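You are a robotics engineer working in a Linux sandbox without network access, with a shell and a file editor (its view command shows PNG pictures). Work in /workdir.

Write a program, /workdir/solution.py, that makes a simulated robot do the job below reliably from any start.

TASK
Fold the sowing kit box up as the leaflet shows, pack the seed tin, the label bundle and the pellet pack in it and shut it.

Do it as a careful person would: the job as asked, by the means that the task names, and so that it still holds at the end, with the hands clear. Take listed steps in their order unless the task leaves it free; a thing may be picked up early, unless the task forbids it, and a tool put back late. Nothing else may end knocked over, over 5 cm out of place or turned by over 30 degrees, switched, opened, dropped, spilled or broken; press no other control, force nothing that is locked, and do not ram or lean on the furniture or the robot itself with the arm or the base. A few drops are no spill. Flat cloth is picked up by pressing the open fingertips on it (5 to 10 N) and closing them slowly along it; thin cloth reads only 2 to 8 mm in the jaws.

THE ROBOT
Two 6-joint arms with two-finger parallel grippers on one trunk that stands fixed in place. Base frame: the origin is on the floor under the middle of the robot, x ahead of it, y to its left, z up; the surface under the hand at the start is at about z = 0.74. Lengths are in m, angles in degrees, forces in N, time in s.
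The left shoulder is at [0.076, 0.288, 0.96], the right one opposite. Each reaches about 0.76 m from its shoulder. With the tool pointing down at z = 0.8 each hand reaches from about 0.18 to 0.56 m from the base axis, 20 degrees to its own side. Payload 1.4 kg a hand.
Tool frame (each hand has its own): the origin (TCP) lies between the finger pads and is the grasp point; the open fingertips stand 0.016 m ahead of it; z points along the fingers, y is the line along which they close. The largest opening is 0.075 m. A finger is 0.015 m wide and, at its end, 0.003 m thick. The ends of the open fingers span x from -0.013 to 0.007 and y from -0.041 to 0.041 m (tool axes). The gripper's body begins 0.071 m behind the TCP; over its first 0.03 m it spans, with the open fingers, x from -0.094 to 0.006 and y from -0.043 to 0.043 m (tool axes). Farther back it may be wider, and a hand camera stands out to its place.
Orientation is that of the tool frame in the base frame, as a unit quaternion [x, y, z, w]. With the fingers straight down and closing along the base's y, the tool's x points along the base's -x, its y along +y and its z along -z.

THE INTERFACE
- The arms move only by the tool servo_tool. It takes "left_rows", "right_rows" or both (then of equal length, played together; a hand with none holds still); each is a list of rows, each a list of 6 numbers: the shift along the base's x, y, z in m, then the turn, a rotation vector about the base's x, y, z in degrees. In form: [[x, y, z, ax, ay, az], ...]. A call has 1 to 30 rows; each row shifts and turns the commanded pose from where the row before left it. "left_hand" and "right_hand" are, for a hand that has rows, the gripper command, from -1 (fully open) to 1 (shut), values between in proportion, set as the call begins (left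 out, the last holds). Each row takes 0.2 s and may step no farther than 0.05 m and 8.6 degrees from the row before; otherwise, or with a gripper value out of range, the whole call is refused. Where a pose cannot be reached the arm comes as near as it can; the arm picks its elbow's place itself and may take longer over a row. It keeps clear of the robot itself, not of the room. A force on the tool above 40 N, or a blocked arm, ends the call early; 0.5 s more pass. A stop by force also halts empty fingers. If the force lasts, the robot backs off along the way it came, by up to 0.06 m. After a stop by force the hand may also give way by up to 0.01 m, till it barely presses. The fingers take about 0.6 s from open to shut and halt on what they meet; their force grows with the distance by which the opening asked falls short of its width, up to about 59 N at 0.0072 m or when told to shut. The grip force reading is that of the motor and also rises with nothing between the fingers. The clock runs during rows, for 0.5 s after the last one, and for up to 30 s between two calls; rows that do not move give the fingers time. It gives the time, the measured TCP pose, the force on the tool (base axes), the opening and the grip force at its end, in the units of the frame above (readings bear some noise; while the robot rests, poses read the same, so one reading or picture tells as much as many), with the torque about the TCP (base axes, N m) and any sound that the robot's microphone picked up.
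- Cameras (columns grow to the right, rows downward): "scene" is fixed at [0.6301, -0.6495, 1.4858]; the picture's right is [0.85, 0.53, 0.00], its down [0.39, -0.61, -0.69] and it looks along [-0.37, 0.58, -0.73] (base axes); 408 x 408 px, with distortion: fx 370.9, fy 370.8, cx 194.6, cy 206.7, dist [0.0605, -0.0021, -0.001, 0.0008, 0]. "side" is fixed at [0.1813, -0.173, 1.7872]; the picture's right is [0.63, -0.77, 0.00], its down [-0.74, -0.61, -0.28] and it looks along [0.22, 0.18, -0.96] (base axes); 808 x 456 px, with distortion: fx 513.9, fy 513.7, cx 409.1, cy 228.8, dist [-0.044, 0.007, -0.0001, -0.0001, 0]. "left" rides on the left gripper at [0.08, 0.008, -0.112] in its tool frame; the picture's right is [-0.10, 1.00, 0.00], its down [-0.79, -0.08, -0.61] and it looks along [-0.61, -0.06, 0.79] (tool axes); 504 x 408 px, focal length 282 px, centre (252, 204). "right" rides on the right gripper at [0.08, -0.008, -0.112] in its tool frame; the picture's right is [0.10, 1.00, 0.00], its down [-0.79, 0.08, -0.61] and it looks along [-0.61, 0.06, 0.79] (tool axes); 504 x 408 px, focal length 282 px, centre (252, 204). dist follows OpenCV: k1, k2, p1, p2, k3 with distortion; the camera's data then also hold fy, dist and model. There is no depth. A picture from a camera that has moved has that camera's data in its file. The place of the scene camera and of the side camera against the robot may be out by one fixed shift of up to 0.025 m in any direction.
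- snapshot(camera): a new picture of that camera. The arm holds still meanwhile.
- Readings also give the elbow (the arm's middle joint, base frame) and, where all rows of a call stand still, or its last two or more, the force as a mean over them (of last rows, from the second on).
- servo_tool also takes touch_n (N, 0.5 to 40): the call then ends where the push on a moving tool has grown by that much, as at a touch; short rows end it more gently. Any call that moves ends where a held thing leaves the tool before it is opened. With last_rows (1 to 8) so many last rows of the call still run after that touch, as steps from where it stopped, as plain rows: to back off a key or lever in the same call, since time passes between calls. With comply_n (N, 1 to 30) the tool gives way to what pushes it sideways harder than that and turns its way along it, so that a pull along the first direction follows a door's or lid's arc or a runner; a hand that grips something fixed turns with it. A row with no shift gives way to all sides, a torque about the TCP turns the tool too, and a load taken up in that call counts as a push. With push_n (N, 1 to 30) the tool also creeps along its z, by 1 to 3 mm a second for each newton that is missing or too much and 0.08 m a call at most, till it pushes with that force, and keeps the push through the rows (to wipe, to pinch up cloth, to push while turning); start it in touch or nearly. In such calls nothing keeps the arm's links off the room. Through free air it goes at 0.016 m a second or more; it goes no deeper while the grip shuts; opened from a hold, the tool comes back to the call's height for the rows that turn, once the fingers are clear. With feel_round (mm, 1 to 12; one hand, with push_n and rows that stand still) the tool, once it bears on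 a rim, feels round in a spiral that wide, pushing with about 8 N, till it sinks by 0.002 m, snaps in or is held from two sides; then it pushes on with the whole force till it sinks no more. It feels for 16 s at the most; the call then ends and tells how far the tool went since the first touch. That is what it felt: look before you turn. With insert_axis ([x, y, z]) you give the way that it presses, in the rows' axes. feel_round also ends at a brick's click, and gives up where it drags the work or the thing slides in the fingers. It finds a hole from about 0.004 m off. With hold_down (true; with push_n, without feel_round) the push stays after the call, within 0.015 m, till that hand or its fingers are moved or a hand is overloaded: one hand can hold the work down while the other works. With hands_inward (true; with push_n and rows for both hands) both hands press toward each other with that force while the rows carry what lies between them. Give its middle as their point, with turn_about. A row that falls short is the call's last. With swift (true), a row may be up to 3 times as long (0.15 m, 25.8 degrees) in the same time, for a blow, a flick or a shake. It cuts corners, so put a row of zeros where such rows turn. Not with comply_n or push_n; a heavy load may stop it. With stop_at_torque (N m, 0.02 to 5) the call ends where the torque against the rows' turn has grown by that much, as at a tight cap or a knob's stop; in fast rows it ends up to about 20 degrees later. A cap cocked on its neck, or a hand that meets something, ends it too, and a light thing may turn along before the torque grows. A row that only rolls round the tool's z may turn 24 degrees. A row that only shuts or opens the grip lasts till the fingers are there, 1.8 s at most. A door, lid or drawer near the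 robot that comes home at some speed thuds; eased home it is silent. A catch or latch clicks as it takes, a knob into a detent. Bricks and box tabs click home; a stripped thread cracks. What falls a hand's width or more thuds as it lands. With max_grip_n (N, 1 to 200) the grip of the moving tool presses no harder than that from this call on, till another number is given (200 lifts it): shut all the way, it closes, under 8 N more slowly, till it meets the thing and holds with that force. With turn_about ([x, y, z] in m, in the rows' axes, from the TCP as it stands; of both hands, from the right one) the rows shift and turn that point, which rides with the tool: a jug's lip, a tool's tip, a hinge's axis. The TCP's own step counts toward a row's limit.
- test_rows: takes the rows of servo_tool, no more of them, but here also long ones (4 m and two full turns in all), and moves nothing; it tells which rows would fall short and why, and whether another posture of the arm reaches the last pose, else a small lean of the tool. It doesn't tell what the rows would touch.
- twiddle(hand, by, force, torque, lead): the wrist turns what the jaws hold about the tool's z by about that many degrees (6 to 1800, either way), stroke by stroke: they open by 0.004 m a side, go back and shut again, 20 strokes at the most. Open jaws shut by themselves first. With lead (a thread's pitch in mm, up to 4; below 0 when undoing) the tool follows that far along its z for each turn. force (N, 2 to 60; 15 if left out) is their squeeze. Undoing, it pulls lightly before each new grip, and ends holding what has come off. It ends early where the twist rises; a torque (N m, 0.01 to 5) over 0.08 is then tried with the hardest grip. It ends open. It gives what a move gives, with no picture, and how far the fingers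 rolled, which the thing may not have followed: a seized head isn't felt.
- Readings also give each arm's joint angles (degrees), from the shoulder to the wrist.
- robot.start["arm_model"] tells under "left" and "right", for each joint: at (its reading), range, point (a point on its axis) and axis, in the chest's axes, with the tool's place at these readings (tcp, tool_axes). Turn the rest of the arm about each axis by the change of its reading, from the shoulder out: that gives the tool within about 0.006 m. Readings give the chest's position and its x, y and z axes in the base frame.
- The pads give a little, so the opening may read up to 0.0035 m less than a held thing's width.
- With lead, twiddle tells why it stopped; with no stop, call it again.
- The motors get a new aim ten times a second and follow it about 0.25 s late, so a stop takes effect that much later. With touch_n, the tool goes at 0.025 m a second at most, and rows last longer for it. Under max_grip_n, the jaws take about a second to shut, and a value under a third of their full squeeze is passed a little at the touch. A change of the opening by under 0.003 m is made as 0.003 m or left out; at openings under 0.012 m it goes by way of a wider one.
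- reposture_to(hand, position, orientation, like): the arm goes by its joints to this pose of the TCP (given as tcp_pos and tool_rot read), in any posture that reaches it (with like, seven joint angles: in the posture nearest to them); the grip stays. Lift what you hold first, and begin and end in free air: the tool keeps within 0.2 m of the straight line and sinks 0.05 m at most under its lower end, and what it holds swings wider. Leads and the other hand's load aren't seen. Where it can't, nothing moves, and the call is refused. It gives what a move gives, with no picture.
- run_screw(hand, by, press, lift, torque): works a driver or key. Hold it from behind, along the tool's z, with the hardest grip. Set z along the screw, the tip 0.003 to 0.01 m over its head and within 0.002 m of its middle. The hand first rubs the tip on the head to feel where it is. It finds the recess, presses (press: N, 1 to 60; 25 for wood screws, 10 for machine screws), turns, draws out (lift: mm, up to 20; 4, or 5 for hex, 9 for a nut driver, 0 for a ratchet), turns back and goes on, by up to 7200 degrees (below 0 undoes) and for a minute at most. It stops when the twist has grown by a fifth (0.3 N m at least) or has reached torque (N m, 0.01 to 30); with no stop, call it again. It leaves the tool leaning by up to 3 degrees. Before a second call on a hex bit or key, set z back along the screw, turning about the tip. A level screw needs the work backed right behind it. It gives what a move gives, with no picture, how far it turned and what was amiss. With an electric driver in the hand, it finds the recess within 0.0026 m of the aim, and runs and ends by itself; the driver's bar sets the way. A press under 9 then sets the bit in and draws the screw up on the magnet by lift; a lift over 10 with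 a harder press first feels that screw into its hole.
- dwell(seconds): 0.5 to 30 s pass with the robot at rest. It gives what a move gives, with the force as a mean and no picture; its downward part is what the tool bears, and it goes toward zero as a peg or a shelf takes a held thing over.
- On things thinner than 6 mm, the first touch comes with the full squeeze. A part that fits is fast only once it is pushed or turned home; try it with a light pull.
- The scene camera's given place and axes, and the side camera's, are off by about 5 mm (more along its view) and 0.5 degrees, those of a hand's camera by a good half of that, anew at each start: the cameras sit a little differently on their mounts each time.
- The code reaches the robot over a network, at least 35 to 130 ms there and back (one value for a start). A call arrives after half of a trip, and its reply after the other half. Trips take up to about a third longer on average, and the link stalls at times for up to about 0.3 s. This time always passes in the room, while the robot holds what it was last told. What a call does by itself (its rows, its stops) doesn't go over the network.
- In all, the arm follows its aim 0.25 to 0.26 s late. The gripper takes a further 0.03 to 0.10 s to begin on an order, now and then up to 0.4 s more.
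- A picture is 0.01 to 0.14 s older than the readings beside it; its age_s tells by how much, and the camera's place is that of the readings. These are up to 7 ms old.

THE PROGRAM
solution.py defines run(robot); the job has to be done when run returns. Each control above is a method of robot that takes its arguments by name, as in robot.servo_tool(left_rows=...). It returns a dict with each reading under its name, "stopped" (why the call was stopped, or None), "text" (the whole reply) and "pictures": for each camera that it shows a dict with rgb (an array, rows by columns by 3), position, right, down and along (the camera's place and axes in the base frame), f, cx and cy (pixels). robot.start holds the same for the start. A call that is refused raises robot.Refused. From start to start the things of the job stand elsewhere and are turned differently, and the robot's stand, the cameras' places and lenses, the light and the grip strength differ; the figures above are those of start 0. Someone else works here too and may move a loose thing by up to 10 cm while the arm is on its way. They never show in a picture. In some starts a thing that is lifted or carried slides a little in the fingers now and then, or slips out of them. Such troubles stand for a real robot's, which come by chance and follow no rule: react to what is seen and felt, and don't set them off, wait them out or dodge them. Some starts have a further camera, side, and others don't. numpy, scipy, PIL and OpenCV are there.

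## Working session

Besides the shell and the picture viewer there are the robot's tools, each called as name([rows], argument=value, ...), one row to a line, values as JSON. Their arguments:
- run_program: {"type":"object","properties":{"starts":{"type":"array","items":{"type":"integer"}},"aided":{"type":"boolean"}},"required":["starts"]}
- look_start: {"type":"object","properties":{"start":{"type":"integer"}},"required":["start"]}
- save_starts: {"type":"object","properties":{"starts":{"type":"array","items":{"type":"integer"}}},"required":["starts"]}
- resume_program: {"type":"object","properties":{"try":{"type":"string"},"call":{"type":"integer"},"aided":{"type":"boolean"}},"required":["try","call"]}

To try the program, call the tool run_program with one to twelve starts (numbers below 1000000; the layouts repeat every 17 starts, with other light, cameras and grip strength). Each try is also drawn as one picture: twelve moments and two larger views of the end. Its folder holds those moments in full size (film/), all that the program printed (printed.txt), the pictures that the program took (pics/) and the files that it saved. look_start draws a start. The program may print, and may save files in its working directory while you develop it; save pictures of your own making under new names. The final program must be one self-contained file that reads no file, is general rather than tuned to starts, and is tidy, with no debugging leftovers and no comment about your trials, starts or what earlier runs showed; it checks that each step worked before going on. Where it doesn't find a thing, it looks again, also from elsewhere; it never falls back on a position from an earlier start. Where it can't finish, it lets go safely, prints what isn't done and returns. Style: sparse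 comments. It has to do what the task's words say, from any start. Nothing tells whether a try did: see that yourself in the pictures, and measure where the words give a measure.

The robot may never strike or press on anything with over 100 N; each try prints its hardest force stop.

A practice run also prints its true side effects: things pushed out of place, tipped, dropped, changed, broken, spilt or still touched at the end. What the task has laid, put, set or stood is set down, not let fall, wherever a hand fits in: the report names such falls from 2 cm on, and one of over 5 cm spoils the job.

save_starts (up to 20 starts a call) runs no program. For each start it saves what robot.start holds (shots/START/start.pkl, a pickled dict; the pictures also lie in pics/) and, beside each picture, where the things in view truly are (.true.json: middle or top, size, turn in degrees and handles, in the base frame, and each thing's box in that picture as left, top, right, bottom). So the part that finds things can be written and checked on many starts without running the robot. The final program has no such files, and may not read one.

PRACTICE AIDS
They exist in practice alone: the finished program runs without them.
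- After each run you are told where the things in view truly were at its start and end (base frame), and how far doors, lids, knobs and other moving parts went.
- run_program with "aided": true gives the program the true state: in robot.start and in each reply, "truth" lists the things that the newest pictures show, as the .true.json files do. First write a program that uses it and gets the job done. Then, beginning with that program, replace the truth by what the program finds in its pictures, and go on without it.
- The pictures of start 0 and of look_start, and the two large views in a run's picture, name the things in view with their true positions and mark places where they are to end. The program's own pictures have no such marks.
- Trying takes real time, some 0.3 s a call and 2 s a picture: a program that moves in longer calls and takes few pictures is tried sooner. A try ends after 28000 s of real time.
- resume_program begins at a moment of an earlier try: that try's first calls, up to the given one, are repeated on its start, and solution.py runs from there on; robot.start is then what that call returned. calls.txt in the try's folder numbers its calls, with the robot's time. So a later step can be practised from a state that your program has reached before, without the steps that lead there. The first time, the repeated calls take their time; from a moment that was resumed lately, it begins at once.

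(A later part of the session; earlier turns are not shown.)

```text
truly, at the end (base frame, m): sowing kit box middle [0.415, -0.029, 0.741], turned 1.0 degrees; seed tin middle [0.447, -0.048, 0.753], turned 175.0 degrees; sowing kit box inside top [0.414, -0.028, 0.743], turned 1.0 degrees; label bundle middle [0.404, 0.012, 0.752], turned -179.0 degrees; pellet pack middle [0.384, -0.049, 0.753], turned -89.0 degrees; sowing kit box wall top middle [0.415, -0.103, 0.79], turned to 80.7 degrees (shut 90.0, open 0.0); sowing kit box left front ear middle [0.364, -0.103, 0.765], turned to 89.6 degrees (shut 90.0, open 0.0); sowing kit box front wall middle [0.415, -0.106, 0.766], turned to 89.5 degrees (shut 90.0, open 0.0); sowing kit box inner wall middle [0.415, -0.099, 0.767], turned to 98.3 degrees (shut 90.0, open 0.0); sowing kit box lid flap middle [0.415, -0.095, 0.763], turned to 84.7 degrees (shut 90.0, open 0.0); sowing kit box right front ear middle [0.468, -0.102, 0.766], turned to 89.6 degrees (shut 90.0, open 0.0); sowing kit box back wall middle [0.414, 0.048, 0.766], turned to 87.6 degrees (shut 90.0, open 0.0); sowing kit box lid middle [0.414, -0.022, 0.786], turned to 95.0 degrees (shut 90.0, open 0.0); sowing kit box left back ear middle [0.36, 0.043, 0.765], turned to 89.5 degrees (shut 90.0, open 0.0); sowing kit box left side middle [0.333, -0.03, 0.766], turned to 91.1 degrees (shut 90.0, open 0.0); sowing kit box left lid wing middle [0.342, -0.025, 0.768], turned to 103.0 degrees (shut 90.0, open 0.0)
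truly, parts that move: sowing kit box left back ear turns from 90 (shut) to 0 (open) degrees: 0 at the start, -50.4 to 162.8 on the way, 89.5 at the end; sowing kit box left side turns from 90 (shut) to 0 (open) degrees: -0 at the start, -0 to 154.4 on the way, 91.1 at the end; sowing kit box back wall turns from 90 (shut) to 0 (open) degrees: -0 at the start, -1.4 to 91.3 on the way, 87.6 at the end; sowing kit box left lid wing turns from 90 (shut) to 0 (open) degrees: 0 at the start, 0 to 172 on the way, 103 at the end; sowing kit box lid turns from 90 (shut) to 0 (open) degrees: 0 at the start, -0.5 to 95.1 on the way, 95 at the end; sowing kit box left front ear turns from 90 (shut) to 0 (open) degrees: -0 at the start, -50 to 151.1 on the way, 89.6 at the end; sowing kit box front wall turns from 90 (shut) to 0 (open) degrees: -0 at the start, -1.6 to 90.8 on the way, 89.5 at the end; sowing kit box right back ear turns from 90 (shut) to 0 (open) degrees: 0 at the start, -21.3 to 148.3 on the way, 89.7 at the end

start 113: the program ran to its end; ended at 1750 s after 943 calls; force stops 0; side effects: none; picture: runs/093_start113/film.png
truly, at the start (base frame, m): sowing kit box middle [0.496, 0.133, 0.741], turned 13.0 degrees; seed tin middle [0.539, -0.292, 0.75], turned -161.0 degrees; sowing kit box inside top [0.496, 0.135, 0.743], turned 13.0 degrees; label bundle middle [0.597, -0.148, 0.749], turned 162.0 degrees; pellet pack middle [0.469, -0.144, 0.75], turned -174.0 degrees; sowing kit box left side middle [0.394, 0.109, 0.741], turned to -0.0 degrees (shut 90.0, open 0.0); sowing kit box left back ear middle [0.371, 0.207, 0.741], turned to 0.0 degrees (shut 90.0, open 0.0); sowing kit box left front ear middle [0.417, 0.01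, 0.741], turned to -0.0 degrees (shut 90.0, open 0.0); sowing kit box left lid wing middle [0.358, 0.306, 0.741], turned to 0.0 degrees (shut 90.0, open 0.0); sowing kit box back wall middle [0.474, 0.232, 0.741], turned to -0.0 degrees (shut 90.0, open 0.0); sowing kit box front wall middle [0.519, 0.035, 0.741], turned to -0.0 degrees (shut 90.0, open 0.0); sowing kit box wall top middle [0.526, 0.009, 0.741], turned to -0.0 degrees (shut 90.0, open 0.0); sowing kit box lid middle [0.452, 0.325, 0.741], turned to 0.0 degrees (shut 90.0, open 0.0); sowing kit box inner wall middle [0.532, -0.018, 0.741], turned to 0.0 degrees (shut 90.0, open 0.0); sowing kit box right side middle [0.599, 0.157, 0.741], turned to -0.0 degrees (shut 90.0, open 0.0); sowing kit box right back ear middle [0.576, 0.255, 0.741], turned to 0.0 degrees (shut 90.0, open 0.0)
truly, at the end (base frame, m): sowing kit box middle [0.414, -0.032, 0.741], turned 0.0 degrees; seed tin middle [0.376, -0.048, 0.753], turned 159.0 degrees; sowing kit box inside top [0.414, -0.031, 0.743], turned 0.0 degrees; label bundle middle [0.41, 0.008, 0.752], turned 180.0 degrees; pellet pack middle [0.436, -0.05, 0.753], turned -90.0 degrees; sowing kit box wall top middle [0.414, -0.106, 0.79], turned to 79.4 degrees (shut 90.0, open 0.0); sowing kit box left front ear middle [0.361, -0.105, 0.766], turned to 89.6 degrees (shut 90.0, open 0.0); sowing kit box front wall middle [0.414, -0.109, 0.766], turned to 89.5 degrees (shut 90.0, open 0.0); sowing kit box inner wall middle [0.414, -0.102, 0.767], turned to 99.6 degrees (shut 90.0, open 0.0); sowing kit box lid flap middle [0.414, -0.098, 0.766], turned to 86.3 degrees (shut 90.0, open 0.0); sowing kit box right front ear middle [0.466, -0.106, 0.766],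 turned to 89.6 degrees (shut 90.0, open 0.0); sowing kit box back wall middle [0.414, 0.045, 0.766], turned to 88.0 degrees (shut 90.0, open 0.0); sowing kit box left back ear middle [0.36, 0.039, 0.765], turned to 94.6 degrees (shut 90.0, open 0.0); sowing kit box lid middle [0.414, -0.026, 0.788], turned to 93.5 degrees (shut 90.0, open 0.0); sowing kit box left side middle [0.332, -0.032, 0.766], turned to 90.0 degrees (shut 90.0, open 0.0); sowing kit box left lid wing middle [0.341, -0.028, 0.77], turned to 102.8 degrees (shut 90.0, open 0.0)
truly, parts that move: sowing kit box left side turns from 90 (shut) to 0 (open) degrees: -0 at the start, -0 to 161.1 on the way, 90 at the end; sowing kit box left back ear turns from 90 (shut) to 0 (open) degrees: 0 at the start, -73.5 to 166.4 on the way, 94.6 at the end; sowing kit box left front ear turns from 90 (shut) to 0 (open) degrees: -0 at the start, -73.1 to 171.5 on the way, 89.6 at the end; sowing kit box left lid wing turns from 90 (shut) to 0 (open) degrees: 0 at the start, 0 to 171.3 on the way, 102.8 at the end; sowing kit box back wall turns from 90 (shut) to 0 (open) degrees: -0 at the start, -1 to 90.8 on the way, 88 at the end; sowing kit box front wall turns from 90 (shut) to 0 (open) degrees: -0 at the start, -0.9 to 90.7 on the way, 89.5 at the end; sowing kit box wall top turns from 90 (shut) to 0 (open) degrees: -0 at the start, -0.6 to 96.7 on the way, 79.4 at the end; sowing kit box lid turns from 90 (shut) to 0 (open) degrees: 0 at the start, -0.2 to 93.5 on the way, 93.5 at the end

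start 114: the program ran to its end; ended at 1553 s after 877 calls; force stops 1, the hardest at 40 N; side effects: none; picture: runs/093_start114/film.png
truly, at the start (base frame, m): sowing kit box middle [0.374, 0.121, 0.741], turned 2.0 degrees; seed tin middle [0.378, -0.208, 0.75], turned -127.0 degrees; sowing kit box inside top [0.374, 0.122, 0.743], turned 2.0 degrees; label bundle middle [0.566, -0.202, 0.749], turned 37.0 degrees; pellet pack middle [0.691, -0.197, 0.75], turned 155.0 degrees; sowing kit box inner wall middle [0.379, -0.035, 0.741], turned to 0.0 degrees (shut 90.0, open 0.0); sowing kit box left side middle [0.269, 0.118, 0.741], turned to -0.0 degrees (shut 90.0, open 0.0); sowing kit box left front ear middle [0.272, 0.015, 0.741], turned to -0.0 degrees (shut 90.0, open 0.0); sowing kit box wall top middle [0.378, -0.008, 0.741], turned to -0.0 degrees (shut 90.0, open 0.0); sowing kit box front wall middle [0.377, 0.02, 0.741], turned to -0.0 degrees (shut 90.0, open 0.0); sowing kit box left back ear middle [0.266, 0.218, 0.741], turned to 0.0 degrees (shut 90.0, open 0.0); sowing kit box back wall middle [0.372, 0.221, 0.741], turned to -0.0 degrees (shut 90.0, open 0.0); sowing kit box right front ear middle [0.483, 0.021, 0.741], turned to -0.0 degrees (shut 90.0, open 0.0); sowing kit box right side middle [0.48, 0.123, 0.741], turned to -0.0 degrees (shut 90.0, open 0.0); sowing kit box left lid wing middle [0.274, 0.317, 0.741], turned to 0.0 degrees (shut 90.0, open 0.0); sowing kit box lid middle [0.369, 0.317, 0.741], turned to 0.0 degrees (shut 90.0, open 0.0)
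truly, at the end (base frame, m): sowing kit box middle [0.383, -0.048, 0.741], turned -1.0 degrees; seed tin middle [0.345, -0.065, 0.753], turned -131.0 degrees; sowing kit box inside top [0.384, -0.047, 0.743], turned -1.0 degrees; label bundle middle [0.381, -0.013, 0.752], turned 0.0 degrees; pellet pack middle [0.404, -0.064, 0.753], turned -91.0 degrees; sowing kit box wall top middle [0.383, -0.122, 0.79], turned to 80.1 degrees (shut 90.0, open 0.0); sowing kit box front wall middle [0.382, -0.125, 0.766], turned to 89.5 degrees (shut 90.0, open 0.0); sowing kit box left front ear middle [0.331, -0.121, 0.765], turned to 89.6 degrees (shut 90.0, open 0.0); sowing kit box inner wall middle [0.383, -0.118, 0.767], turned to 99.1 degrees (shut 90.0, open 0.0); sowing kit box right front ear middle [0.434, -0.122, 0.765], turned to 89.6 degrees (shut 90.0, open 0.0); sowing kit box lid flap middle [0.383, -0.114, 0.763], turned to 84.8 degrees (shut 90.0, open 0.0); sowing kit box lid middle [0.384, -0.041, 0.786], turned to 94.8 degrees (shut 90.0, open 0.0); sowing kit box left side middle [0.303, -0.047, 0.766], turned to 91.5 degrees (shut 90.0, open 0.0); sowing kit box left lid wing middle [0.311, -0.043, 0.768], turned to 103.1 degrees (shut 90.0, open 0.0); sowing kit box right side middle [0.464, -0.049, 0.766], turned to 91.5 degrees (shut 90.0, open 0.0); sowing kit box right lid wing middle [0.456, -0.045, 0.768], turned to 103.2 degrees (shut 90.0, open 0.0)
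truly, parts that move: sowing kit box inner wall turns from 90 (shut) to 0 (open) degrees: 0 at the start, 0 to 109.8 on the way, 99.1 at the end; sowing kit box left side turns from 90 (shut) to 0 (open) degrees: -0 at the start, -0 to 161.6 on the way, 91.5 at the end; sowing kit box left front ear turns from 90 (shut) to 0 (open) degrees: -0 at the start, -75.2 to 158.8 on the way, 89.6 at the end; sowing kit box wall top turns from 90 (shut) to 0 (open) degrees: -0 at the start, -0.3 to 97.5 on the way, 80.1 at the end; sowing kit box front wall turns from 90 (shut) to 0 (open) degrees: -0 at the start, -3.7 to 90.6 on the way, 89.5 at the end; sowing kit box left back ear turns from 90 (shut) to 0 (open) degrees: 0 at the start, -75.6 to 161 on the way, 93.4 at the end; sowing kit box back wall turns from 90 (shut) to 0 (open) degrees: -0 at the start, -1.4 to 91.3 on the way, 87.8 at the end; sowing kit box right front ear turns from 90 (shut) to 0 (open) degrees: -0 at the start, -77.2 to 146.7 on the way, 89.6 at the end

start 115: the program ran to its end; ended at 1715 s after 932 calls; force stops 1, the hardest at 40 N; side effects: none; picture: runs/093_start115/film.png
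truly, at the start (base frame, m): sowing kit box middle [0.459, 0.148, 0.741], turned 18.0 degrees; seed tin middle [0.531, -0.086, 0.75], turned 12.0 degrees; sowing kit box inside top [0.459, 0.15, 0.743], turned 18.0 degrees; label bundle middle [0.753, -0.137, 0.749], turned -131.0 degrees; pellet pack middle [0.559, -0.287, 0.75], turned -12.0 degrees; sowing kit box left side middle [0.359, 0.115, 0.741], turned to 0.0 degrees (shut 90.0, open 0.0); sowing kit box left front ear middle [0.391, 0.018, 0.741], turned to -0.0 degrees (shut 90.0, open 0.0); sowing kit box left back ear middle [0.327, 0.21, 0.741], turned to 0.0 degrees (shut 90.0, open 0.0); sowing kit box front wall middle [0.491, 0.053, 0.741], turned to -0.0 degrees (shut 90.0, open 0.0); sowing kit box back wall middle [0.427, 0.244, 0.741], turned to -0.0 degrees (shut 90.0, open 0.0); sowing kit box wall top middle [0.5, 0.027, 0.741], turned to -0.0 degrees (shut 90.0, open 0.0); sowing kit box inner wall middle [0.508, 0.001, 0.741], turned to 0.0 degrees (shut 90.0, open 0.0); sowing kit box left lid wing middle [0.306, 0.307, 0.741], turned to 0.0 degrees (shut 90.0, open 0.0); sowing kit box lid middle [0.397, 0.335, 0.741], turned to -0.0 degrees (shut 90.0, open 0.0); sowing kit box right side middle [0.559, 0.182, 0.741], turned to -0.0 degrees (shut 90.0, open 0.0); sowing kit box right front ear middle [0.592, 0.085, 0.741], turned to -0.0 degrees (shut 90.0, open 0.0)
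truly, at the end (base frame, m): sowing kit box middle [0.424, -0.045, 0.741], turned 1.0 degrees; seed tin middle [0.385, -0.06, 0.753], turned 23.0 degrees; sowing kit box inside top [0.424, -0.043, 0.743], turned 1.0 degrees; label bundle middle [0.422, 0.003, 0.752], turned -179.0 degrees; pellet pack middle [0.444, -0.062, 0.753], turned 91.0 degrees; sowing kit box wall top middle [0.425, -0.118, 0.79], turned to 79.4 degrees (shut 90.0, open 0.0); sowing kit box left front ear middle [0.373, -0.119, 0.765], turned to 89.6 degrees (shut 90.0, open 0.0); sowing kit box front wall middle [0.425, -0.122, 0.766], turned to 89.5 degrees (shut 90.0, open 0.0); sowing kit box inner wall middle [0.425, -0.115, 0.767], turned to 99.6 degrees (shut 90.0, open 0.0); sowing kit box lid flap middle [0.425, -0.11, 0.763], turned to 84.7 degrees (shut 90.0, open 0.0); sowing kit box right front ear middle [0.477, -0.117, 0.766], turned to 89.6 degrees (shut 90.0, open 0.0); sowing kit box lid middle [0.423, -0.038, 0.786], turned to 95.0 degrees (shut 90.0, open 0.0); sowing kit box left side middle [0.343, -0.046, 0.766], turned to 91.0 degrees (shut 90.0, open 0.0); sowing kit box left lid wing middle [0.351, -0.041, 0.768], turned to 102.9 degrees (shut 90.0, open 0.0); sowing kit box back wall middle [0.422, 0.033, 0.766], turned to 87.6 degrees (shut 90.0, open 0.0); sowing kit box left back ear middle [0.368, 0.028, 0.765], turned to 89.5 degrees (shut 90.0, open 0.0)
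truly, parts that move: sowing kit box left side turns from 90 (shut) to 0 (open) degrees: 0 at the start, 0 to 150.4 on the way, 91 at the end; sowing kit box left front ear turns from 90 (shut) to 0 (open) degrees: -0 at the start, -35.9 to 151.1 on the way, 89.6 at the end; sowing kit box left back ear turns from 90 (shut) to 0 (open) degrees: 0 at the start, -36.4 to 156.1 on the way, 89.5 at the end; sowing kit box front wall turns from 90 (shut) to 0 (open) degrees: -0 at the start, -0.4 to 91.5 on the way, 89.5 at the end; sowing kit box back wall turns from 90 (shut) to 0 (open) degrees: -0 at the start, -1.2 to 90.7 on the way, 87.6 at the end; sowing kit box wall top turns from 90 (shut) to 0 (open) degrees: -0 at the start, -0.7 to 97.5 on the way, 79.4 at the end; sowing kit box inner wall turns from 90 (shut) to 0 (open) degrees: 0 at the start, 0 to 111 on the way, 99.6 at the end; sowing kit box left lid wing turns from 90 (shut) to 0 (open) degrees: 0 at the start, 0 to 172 on the way, 102.9 at the end

start 116: the program ran to its end; ended at 1746 s after 955 calls; force stops 0; side effects: none; picture: runs/093_start116/film.png
truly, at the start (base frame, m): sowing kit box middle [0.335, 0.244, 0.741], turned 11.0 degrees; seed tin middle [0.469, 0.04, 0.75], turned 39.0 degrees; sowing kit box inside top [0.335, 0.245, 0.743], turned 11.0 degrees; label bundle middle [0.56, 0.085, 0.749], turned 89.0 degrees; pellet pack middle [0.301, -0.016, 0.75], turned 167.0 degrees; sowing kit box left front ear middle [0.251, 0.123, 0.741], turned to -0.0 degrees (shut 90.0, open 0.0); sowing kit box inner wall middle [0.365, 0.091, 0.741], turned to 0.0 degrees (shut 90.0, open 0.0); sowing kit box wall top middle [0.36, 0.118, 0.741], turned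 to -0.0 degrees (shut 90.0, open 0.0); sowing kit box front wall middle [0.355, 0.145, 0.741], turned to -0.0 degrees (shut 90.0, open 0.0); sowing kit box left side middle [0.231, 0.223, 0.741], turned to -0.0 degrees (shut 90.0, open 0.0); sowing kit box back wall middle [0.316, 0.342, 0.741], turned to -0.0 degrees (shut 90.0, open 0.0); sowing kit box right side middle [0.439, 0.264, 0.741], turned to -0.0 degrees (shut 90.0, open 0.0); sowing kit box left back ear middle [0.212, 0.322, 0.741], turned to 0.0 degrees (shut 90.0, open 0.0); sowing kit box right back ear middle [0.419, 0.362, 0.741], turned to 0.0 degrees (shut 90.0, open 0.0); sowing kit box right front ear middle [0.458, 0.163, 0.741], turned to -0.0 degrees (shut 90.0, open 0.0); sowing kit box lid middle [0.297, 0.436, 0.741], turned to 0.0 degrees (shut 90.0, open 0.0)
truly, at the end (base frame, m): sowing kit box middle [0.385, -0.036, 0.741], turned -1.0 degrees; seed tin middle [0.347, -0.044, 0.753], turned 71.0 degrees; sowing kit box inside top [0.385, -0.035, 0.743], turned -1.0 degrees; label bundle middle [0.385, -0.001, 0.752], turned 179.0 degrees; pellet pack middle [0.406, -0.06, 0.753], turned -91.0 degrees; sowing kit box wall top middle [0.383, -0.11, 0.79], turned to 88.0 degrees (shut 90.0, open 0.0); sowing kit box front wall middle [0.383, -0.113, 0.766], turned to 89.4 degrees (shut 90.0, open 0.0); sowing kit box left front ear middle [0.331, -0.108, 0.765], turned to 89.6 degrees (shut 90.0, open 0.0); sowing kit box inner wall middle [0.383, -0.106, 0.766], turned to 91.2 degrees (shut 90.0, open 0.0); sowing kit box right front ear middle [0.435, -0.111, 0.765], turned to 89.6 degrees (shut 90.0, open 0.0); sowing kit box lid flap middle [0.383, -0.102, 0.763], turned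 to 85.1 degrees (shut 90.0, open 0.0); sowing kit box lid middle [0.385, -0.03, 0.786], turned to 94.6 degrees (shut 90.0, open 0.0); sowing kit box back wall middle [0.386, 0.041, 0.766], turned to 88.0 degrees (shut 90.0, open 0.0); sowing kit box left back ear middle [0.332, 0.036, 0.765], turned to 94.8 degrees (shut 90.0, open 0.0); sowing kit box left side middle [0.304, -0.034, 0.766], turned to 91.5 degrees (shut 90.0, open 0.0); sowing kit box left lid wing middle [0.312, -0.03, 0.768], turned to 101.9 degrees (shut 90.0, open 0.0)
truly, parts that move: sowing kit box left front ear turns from 90 (shut) to 0 (open) degrees: -0 at the start, -75.9 to 154.1 on the way, 89.6 at the end; sowing kit box inner wall turns from 90 (shut) to 0 (open) degrees: 0 at the start, 0 to 112.3 on the way, 91.2 at the end; sowing kit box wall top turns from 90 (shut) to 0 (open) degrees: -0 at the start, -0.6 to 88.8 on the way, 88 at the end; sowing kit box front wall turns from 90 (shut) to 0 (open) degrees: -0 at the start, -2 to 91 on the way, 89.4 at the end; sowing kit box left side turns from 90 (shut) to 0 (open) degrees: -0 at the start, -0 to 161.9 on the way, 91.5 at the end; sowing kit box back wall turns from 90 (shut) to 0 (open) degrees: -0 at the start, -1.3 to 91.3 on the way, 88 at the end; sowing kit box right side turns from 90 (shut) to 0 (open) degrees: -0 at the start, -0 to 159.7 on the way, 91.4 at the end; sowing kit box left back ear turns from 90 (shut) to 0 (open) degrees: 0 at the start, -76.4 to 168.2 on the way, 94.8 at the end

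start 117: the program ran to its end; ended at 1470 s after 841 calls; force stops 0; side effects: none; picture: runs/093_start117/film.png
truly, at the start (base frame, m): sowing kit box middle [0.383, 0.103, 0.741], turned -13.0 degrees; seed tin middle [0.293, -0.179, 0.75], turned -11.0 degrees; sowing kit box inside top [0.383, 0.105, 0.743], turned -13.0 degrees; label bundle middle [0.535, -0.165, 0.749], turned -136.0 degrees; pellet pack middle [0.424, -0.254, 0.75], turned 29.0 degrees; sowing kit box left side middle [0.28, 0.128, 0.741], turned to -0.0 degrees (shut 90.0, open 0.0); sowing kit box left front ear middle [0.256, 0.028, 0.741], turned to -0.0 degrees (shut 90.0, open 0.0); sowing kit box front wall middle [0.359, 0.005, 0.741], turned to -0.0 degrees (shut 90.0, open 0.0); sowing kit box wall top middle [0.353, -0.022, 0.741], turned to -0.0 degrees (shut 90.0, open 0.0); sowing kit box inner wall middle [0.347, -0.048, 0.741], turned to 0.0 degrees (shut 90.0, open 0.0); sowing kit box left back ear middle [0.303, 0.225, 0.741], turned to 0.0 degrees (shut 90.0, open 0.0); sowing kit box back wall middle [0.406, 0.201, 0.741], turned to -0.0 degrees (shut 90.0, open 0.0); sowing kit box right side middle [0.485, 0.079, 0.741], turned to -0.0 degrees (shut 90.0, open 0.0); sowing kit box right front ear middle [0.462, -0.021, 0.741], turned to -0.0 degrees (shut 90.0, open 0.0); sowing kit box right back ear middle [0.508, 0.176, 0.741], turned to 0.0 degrees (shut 90.0, open 0.0); sowing kit box left lid wing middle [0.336, 0.319, 0.741], turned to 0.0 degrees (shut 90.0, open 0.0)
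truly, at the end (base frame, m): sowing kit box middle [0.38, -0.061, 0.741], turned -1.0 degrees; seed tin middle [0.343, -0.076, 0.753], turned 2.0 degrees; sowing kit box inside top [0.38, -0.06, 0.743], turned -1.0 degrees; label bundle middle [0.396, -0.029, 0.752], turned 178.0 degrees; pellet pack middle [0.402, -0.08, 0.753], turned 89.0 degrees; sowing kit box wall top middle [0.379, -0.135, 0.79], turned to 79.6 degrees (shut 90.0, open 0.0); sowing kit box front wall middle [0.378, -0.138, 0.766], turned to 89.5 degrees (shut 90.0, open 0.0); sowing kit box inner wall middle [0.379, -0.131, 0.767], turned to 99.4 degrees (shut 90.0, open 0.0); sowing kit box left front ear middle [0.327, -0.134, 0.765], turned to 89.6 degrees (shut 90.0, open 0.0); sowing kit box right front ear middle [0.43, -0.136, 0.765], turned to 89.6 degrees (shut 90.0, open 0.0); sowing kit box lid flap middle [0.379, -0.126, 0.763], turned to 84.8 degrees (shut 90.0, open 0.0); sowing kit box lid middle [0.38, -0.054, 0.786], turned to 94.9 degrees (shut 90.0, open 0.0); sowing kit box left side middle [0.299, -0.06, 0.766], turned to 91.5 degrees (shut 90.0, open 0.0); sowing kit box left lid wing middle [0.307, -0.055, 0.768], turned to 103.0 degrees (shut 90.0, open 0.0); sowing kit box right side middle [0.461, -0.063, 0.766], turned to 91.4 degrees (shut 90.0, open 0.0); sowing kit box right lid wing middle [0.453, -0.058, 0.768], turned to 103.3 degrees (shut 90.0, open 0.0)
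truly, parts that move: sowing kit box left side turns from 90 (shut) to 0 (open) degrees: -0 at the start, -0 to 161.5 on the way, 91.5 at the end; sowing kit box left front ear turns from 90 (shut) to 0 (open) degrees: -0 at the start, -74.7 to 160.9 on the way, 89.6 at the end; sowing kit box front wall turns from 90 (shut) to 0 (open) degrees: -0 at the start, -1.9 to 90.6 on the way, 89.5 at the end; sowing kit box wall top turns from 90 (shut) to 0 (open) degrees: -0 at the start, -0.6 to 97 on the way, 79.6 at the end; sowing kit box inner wall turns from 90 (shut) to 0 (open) degrees: 0 at the start, 0 to 108 on the way, 99.4 at the end; sowing kit box left back ear turns from 90 (shut) to 0 (open) degrees: 0 at the start, -75.1 to 166.1 on the way, 91.5 at the end; sowing kit box back wall turns from 90 (shut) to 0 (open) degrees: -0 at the start, -1.4 to 91 on the way, 87.7 at the end; sowing kit box right side turns from 90 (shut) to 0 (open) degrees: -0 at the start, -0 to 156.7 on the way, 91.4 at the end

start 118: the program ran to its end; ended at 2053 s after 1081 calls; force stops 0; side effects: none; picture: runs/093_start118/film.png
truly, at the start (base frame, m): sowing kit box middle [0.342, 0.128, 0.741], turned 167.0 degrees; seed tin middle [0.546, -0.12, 0.75], turned -90.0 degrees; sowing kit box inside top [0.342, 0.126, 0.743], turned 167.0 degrees; label bundle middle [0.344, -0.275, 0.749], turned 112.0 degrees; pellet pack middle [0.564, -0.232, 0.75], turned 14.0 degrees; sowing kit box back wall middle [0.319, 0.03, 0.741], turned to -0.0 degrees (shut 90.0, open 0.0); sowing kit box right side middle [0.239, 0.152, 0.741], turned to -0.0 degrees (shut 90.0, open 0.0); sowing kit box lid flap middle [0.277, -0.152, 0.741], turned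 to 0.0 degrees (shut 90.0, open 0.0); sowing kit box right back ear middle [0.217, 0.054, 0.741], turned to 0.0 degrees (shut 90.0, open 0.0); sowing kit box front wall middle [0.365, 0.226, 0.741], turned to -0.0 degrees (shut 90.0, open 0.0); sowing kit box left side middle [0.445, 0.104, 0.741], turned to -0.0 degrees (shut 90.0, open 0.0); sowing kit box left lid wing middle [0.39, -0.088, 0.741], turned to 0.0 degrees (shut 90.0, open 0.0); sowing kit box right front ear middle [0.263, 0.252, 0.741], turned to -0.0 degrees (shut 90.0, open 0.0); sowing kit box wall top middle [0.371, 0.253, 0.741], turned to -0.0 degrees (shut 90.0, open 0.0); sowing kit box left back ear middle [0.422, 0.007, 0.741], turned to 0.0 degrees (shut 90.0, open 0.0); sowing kit box lid middle [0.298, -0.063, 0.741], turned to 0.0 degrees (shut 90.0, open 0.0)
truly, at the end (base frame, m): sowing kit box middle [0.377, 0.06, 0.741], turned 180.0 degrees; sowing kit box inside top [0.377, 0.059, 0.743], turned 180.0 degrees; label bundle middle [0.394, 0.023, 0.752], turned -179.0 degrees; pellet pack middle [0.321, 0.058, 0.765], turned 86.0 degrees; sowing kit box wall top middle [0.377, 0.134, 0.79], turned to 79.6 degrees (shut 90.0, open 0.0); sowing kit box front wall middle [0.377, 0.137, 0.766], turned to 89.5 degrees (shut 90.0, open 0.0); sowing kit box right front ear middle [0.326, 0.134, 0.765], turned to 89.6 degrees (shut 90.0, open 0.0); sowing kit box inner wall middle [0.377, 0.13, 0.767], turned to 99.4 degrees (shut 90.0, open 0.0); sowing kit box lid flap middle [0.377, 0.126, 0.77], turned to 87.2 degrees (shut 90.0, open 0.0); sowing kit box lid middle [0.377, 0.053, 0.789], turned to 92.5 degrees (shut 90.0, open 0.0); sowing kit box right lid wing middle [0.304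, 0.057, 0.772], turned to 101.8 degrees (shut 90.0, open 0.0); sowing kit box right side middle [0.296, 0.061, 0.766], turned to 91.5 degrees (shut 90.0, open 0.0); sowing kit box left lid wing middle [0.45, 0.056, 0.772], turned to 103.3 degrees (shut 90.0, open 0.0); sowing kit box left side middle [0.458, 0.06, 0.766], turned to 91.5 degrees (shut 90.0, open 0.0); leaflet middle [0.682, 0.152, 0.873], turned -88.0 degrees; sowing kit box back wall middle [0.377, -0.017, 0.766], turned to 87.5 degrees (shut 90.0, open 0.0)
truly, parts that move: sowing kit box back wall turns from 90 (shut) to 0 (open) degrees: -0 at the start, -1.3 to 90.8 on the way, 87.5 at the end; sowing kit box right side turns from 90 (shut) to 0 (open) degrees: -0 at the start, -0 to 161.8 on the way, 91.5 at the end; sowing kit box lid flap turns from 90 (shut) to 0 (open) degrees: 0 at the start, 0 to 126.3 on the way, 87.2 at the end; sowing kit box right back ear turns from 90 (shut) to 0 (open) degrees: 0 at the start, -76.4 to 157.3 on the way, 91.2 at the end; sowing kit box front wall turns from 90 (shut) to 0 (open) degrees: -0 at the start, -9.9 to 90.6 on the way, 89.5 at the end; sowing kit box left side turns from 90 (shut) to 0 (open) degrees: -0 at the start, -0 to 162 on the way, 91.5 at the end; sowing kit box left lid wing turns from 90 (shut) to 0 (open) degrees: 0 at the start, 0 to 172 on the way, 103.3 at the end; sowing kit box right front ear turns from 90 (shut) to 0 (open) degrees: -0 at the start, -75.9 to 157.7 on the way, 89.6 at the end
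```

```bash
cd /workdir && cat sx ss seg; ./ss 093_start118 | tail -60
```

```text
#!/bin/bash
# only the retries and troubles of the given runs
for r in "$@"; do for d in /workdir/runs/$r*; do echo "=== $(basename $d)"; awk '/^(LOOK|SURVEY|CALIBRATE|SEARCH)/{split($2,a,"#");n=a[2]} /^STEP/{ if ($NF>1 && $0!~/slide/) printf "%s@%s; ", substr($0,6), n } /^(REACH|TROUBLE|FAILED|CRASH|STOPPED|DONE)|surprise/{printf "<%s> ", substr($0,1,70)} END{print ""}' $d/out.txt | sed 's/the //g'; done; done
#!/bin/bash
# short logs of the given runs
for r in "$@"; do for d in /workdir/runs/$r*; do echo "=== $(basename $d)"; grep -E '^[^# ]|^  [a-z]|stopped|CRASH|Error|File' $d/out.txt | cut -c1-${W:-190}; done; done
#!/bin/bash
# seg RUN FROM TO : full log between two call numbers
./oe $1 | awk -v a=$2 -v b=$3 '{ if (match($0,/^#[0-9]+/)) n=substr($0,2,RLENGTH-1)+0; if (n>=a && n<=b) print }' | cut -c1-${W:-230}
  askew -0.1
  closed 38.7 7 asked 37.5
  shut 38.4 14 askew -0.5
  rolled 36.3 10
LOOK #652 t1185 cpu1.2 box 380 56 179.1 err -0.7 1.8 0.1 FW=90 WT=79 IW=100 LF=20 LS=92(+2) LFE=90 LBE=97 LLW=22(-4) RS=92(-2) RFE=90 RBE=94 RLW=22
STEP fold the left lid wing in 1
left lid wing right 1 0 0.013 -25 hold left [60.0 160.0 3.0] [0.26 0.00 0.97]
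LOOK #695 t1263 cpu1.4 box 383 55 179.0 err 1.9 0.8 0.0 FW=90 WT=80 IW=100 LF=20 LS=92(+2) LFE=90 LBE=97 LLW=104(+4) RS=92(-2) RFE=90 RBE=94 RLW=22
STEP fold the right lid wing in 1
right lid wing right -1 30 -0.013 -10 hold left [-0.0 110.0 3.0] [0.00 -0.26 0.97]
LOOK #723 t1324 cpu1.4 box 380 54 180.2 err -0.4 1.5 0.2 FW=90 WT=80 IW=100 LF=20 LS=92?(+2) LFE=90? LBE=97 LLW=104(+4) RS=92(-2) RFE=90 RBE=94 RLW=103
STEP fold the lid flap in 1
lid flap right -1 0 0 -25 hold left [0.0 110.0 3.0] [-0.00 -0.26 0.97]
LOOK #748 t1364 cpu1.2 box 378 50 180.3 err -2.0 -2.8 0.3 FW=90? WT=80 IW=100? LF=57(+7) LS=92(+2) LFE=90? LBE=97 LLW=104(+4) RS=92(-2) RFE=90 RBE=94 RLW=103
STEP lift the lid 1
lid right -1 -20 hold left [0.0 -15.0 3.0] [-0.00 -0.26 0.97]
LOOK #776 t1410 cpu2.9 box 380 53 179.9 err -0.4 -0.4 -0.1 FW=90? WT=80 IW=100 BW=18 LF=58 LS=92?(+2) LFE=90? LBE=97 LLW=104(+4) RS=92(-2) RFE=90 RBE=94 RLW=103
STEP fold the back wall up 1
lid right [0.00 0.85 0.53] [1.00 -0.00 0.00] hold left [20.0 -20.0 3.0] [0.18 -0.18 0.97]
LOOK #808 t1459 cpu3.0 box 379 54 179.9 err -0.9 0.8 -0.1 FW=90 WT=80 IW=100 BW=40(-3) L=0(+4) LF=57(+3) LS=92(+2) LFE=90 LBE=97 LLW=103(+4) RS=92(-2) RFE=90 RBE=94 RLW=103
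STEP pack the seed tin 1
carry seed tin 24.2 right [-0.47 -0.17 0.87] to [416 68 743] 360
HOVER #812 t1474 cpu0.0 box 379 54 179.9 err -0.9 0.8 -0.1 FW=90 WT=80 IW=100 BW=40(-3) L=0(+4) LF=57(+3) LS=92?(+2) LFE=90 LBE=97 LLW=103(+4) RS=92?(-2) RFE=90 RBE=94? RLW=103 ed tin[1 -3] 
  held 51.6
LOOK #836 t1518 cpu1.2 box 381 52 180.0 err 0.7 -0.7 -0.0 FW=90 WT=80 IW=100 BW=40(-3) L=0(+4) LF=57(+3) LS=92?(+2) LFE=90 LBE=97 LLW=103(+4) RS=92(-2) RFE=90 RBE=94 RLW=103
STEP pack the label bundle 1
carry label bundle 14.2 right [-0.26 0.00 0.97] to [386 17 743] 180
HOVER #840 t1526 cpu0.1 box 381 52 180.0 err 0.7 -0.7 -0.0 FW=90 WT=80 IW=100 BW=40(-3) L=0(+4) LF=57(+3) LS=92?(+2) LFE=90? LBE=97 LLW=103(+4) RS=92?(-2) RFE=90 RBE=94 RLW=103 ed tin[5 1] b
  held 20.1
LOOK #863 t1570 cpu1.2 box 381 52 180.0 err 0.7 -0.7 -0.0 FW=90 WT=80 IW=100 BW=40(-3) L=0(+4) LF=57(+3) LS=92?(+2) LFE=90 LBE=97 LLW=103(+4) RS=92(-2) RFE=90 RBE=94 RLW=103 bundle[-11 2]-1
STEP pack the pellet pack 1
carry pellet pack 21.8 right [-0.00 -0.00 1.00] to [353 69 743] 450
HOVER #867 t1578 cpu0.0 box 381 52 180.0 err 0.7 -0.7 -0.0 FW=90 WT=80 IW=100 BW=40(-3) L=0(+4) LF=57(+3) LS=92?(+2) LFE=90 LBE=97? LLW=103(+4) RS=92?(-2) RFE=90 RBE=94 RLW=103 ed tin[5 1] b
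  held 44.1
#877 R[56 -1 69] w14 f[-2 -3 0]  stopped in row 5 (right hand): the held thing left the tool; the commanded pose is now the measured one
TROUBLE stopped in row 5 (right hand): the held thing left the tool; the commanded pose is now the measured one
LOOK #885 t1617 cpu1.1 box 380 52 180.1 err 0.3 -0.7 0.1 FW=90 WT=80 IW=100 BW=40?(-3) L=0(+4) LF=57(+3) LS=92(+2) LFE=90 LBE=97? LLW=103(+4) RS=92(-2) RFE=90 RBE=94 RLW=103 bundle[-12 2]-1 
STEP find the pellet pack 1
SEARCH #902 t1659 cpu0.5 box 380 52 180.1 err 0.3 -0.7 0.1 FW=90 WT=80 IW=100 BW=40(-3) L=0(+4) LF=57(+3) LS=92(+2) LFE=90 LBE=97 LLW=103(+4) RS=92(-2) RFE=90 RBE=94 RLW=103 ed tin[4 -1] bun
STEP find the pellet pack 2
SEARCH #919 t1698 cpu0.6 box 380 52 180.1 err 0.3 -0.7 0.1 FW=90 WT=80 IW=100 BW=40(-3) L=0(+4) LF=57(+3) LS=92(+2) LFE=90 LBE=97 LLW=103(+4) RS=92(-2) RFE=90 RBE=94 RLW=103 ed tin[5 -1] bun
STEP find the pellet pack 3
SEARCH #936 t1742 cpu0.6 box 380 52 180.1 err 0.3 -0.7 0.1 FW=90 WT=80 IW=100 BW=40(-3) L=0(+4) LF=57(+3) LS=92(+2) LFE=90 LBE=97 LLW=103(+4) RS=92(-2) RFE=90 RBE=94 RLW=103 ed tin[5 -1] bun
STEP find the pellet pack 4
SEARCH #953 t1781 cpu0.6 box 380 52 180.1 err 0.3 -0.7 0.1 FW=90 WT=80 IW=100 BW=40(-3) L=0(+4) LF=57(+3) LS=92(+2) LFE=90 LBE=97 LLW=103(+4) RS=92(-2) RFE=90 RBE=94 RLW=103 ed tin[4 -1] bun
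STEP find the pellet pack 5
SEARCH #970 t1822 cpu0.5 box 380 52 180.1 err 0.3 -0.7 0.1 FW=90 WT=80 IW=100 BW=40(-3) L=0(+4) LF=57(+3) LS=92(+2) LFE=90 LBE=97 LLW=103(+4) RS=92(-2) RFE=90 RBE=94 RLW=103 ed tin[4 -1] bun
STEP find the pellet pack 6
SEARCH #987 t1861 cpu0.6 box 380 52 180.1 err 0.3 -0.7 0.1 FW=90 WT=80 IW=100 BW=40(-3) L=0(+4) LF=57(+3) LS=92(+2) LFE=90 LBE=97 LLW=103(+4) RS=92(-2) RFE=90 RBE=94 RLW=103 ed tin[4 -0] bun
STEP find the pellet pack 7
SEARCH #1004 t1906 cpu0.6 box 380 52 180.1 err 0.3 -0.7 0.1 FW=90 WT=80 IW=100 BW=40(-3) L=0(+4) LF=57(+3) LS=92(+2) LFE=90 LBE=97 LLW=103(+4) RS=92(-2) RFE=90 RBE=94 RLW=103 ed tin[5 -0] bu
STEP find the pellet pack 8
SEARCH #1021 t1948 cpu0.7 box 380 52 180.1 err 0.3 -0.7 0.1 FW=90 WT=80 IW=100 BW=40(-3) L=0(+4) LF=57(+3) LS=92(+2) LFE=90 LBE=97 LLW=103(+4) RS=92(-2) RFE=90 RBE=94 RLW=103 ed tin[4 -1] bu
STEP find the pellet pack 9
SEARCH #1038 t1989 cpu0.6 box 380 52 180.1 err 0.3 -0.7 0.1 FW=90 WT=80 IW=100 BW=40(-3) L=0(+4) LF=57(+3) LS=92(+2) LFE=90 LBE=97 LLW=103(+4) RS=92(-2) RFE=90 RBE=94 RLW=103 ed tin[5 -1] bu
STEP shut the lid 1
shut right -1 0 left [-0.00 -0.79 0.62] [1.00 -0.00 0.00]
  lid held -49 1.0
LOOK #1079 t2045 cpu3.0 box 378 61 180.2 err 0.8 0.5 0.3 FW=90 WT=80 IW=99 BW=88 L=92(-5) LF=87(+25) LS=92(+2) LFE=90 LBE=91?(+6) LLW=103(-11) RS=92(-2) RFE=90 RBE=91(+2) RLW=102(-10) bundle
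DONE
```

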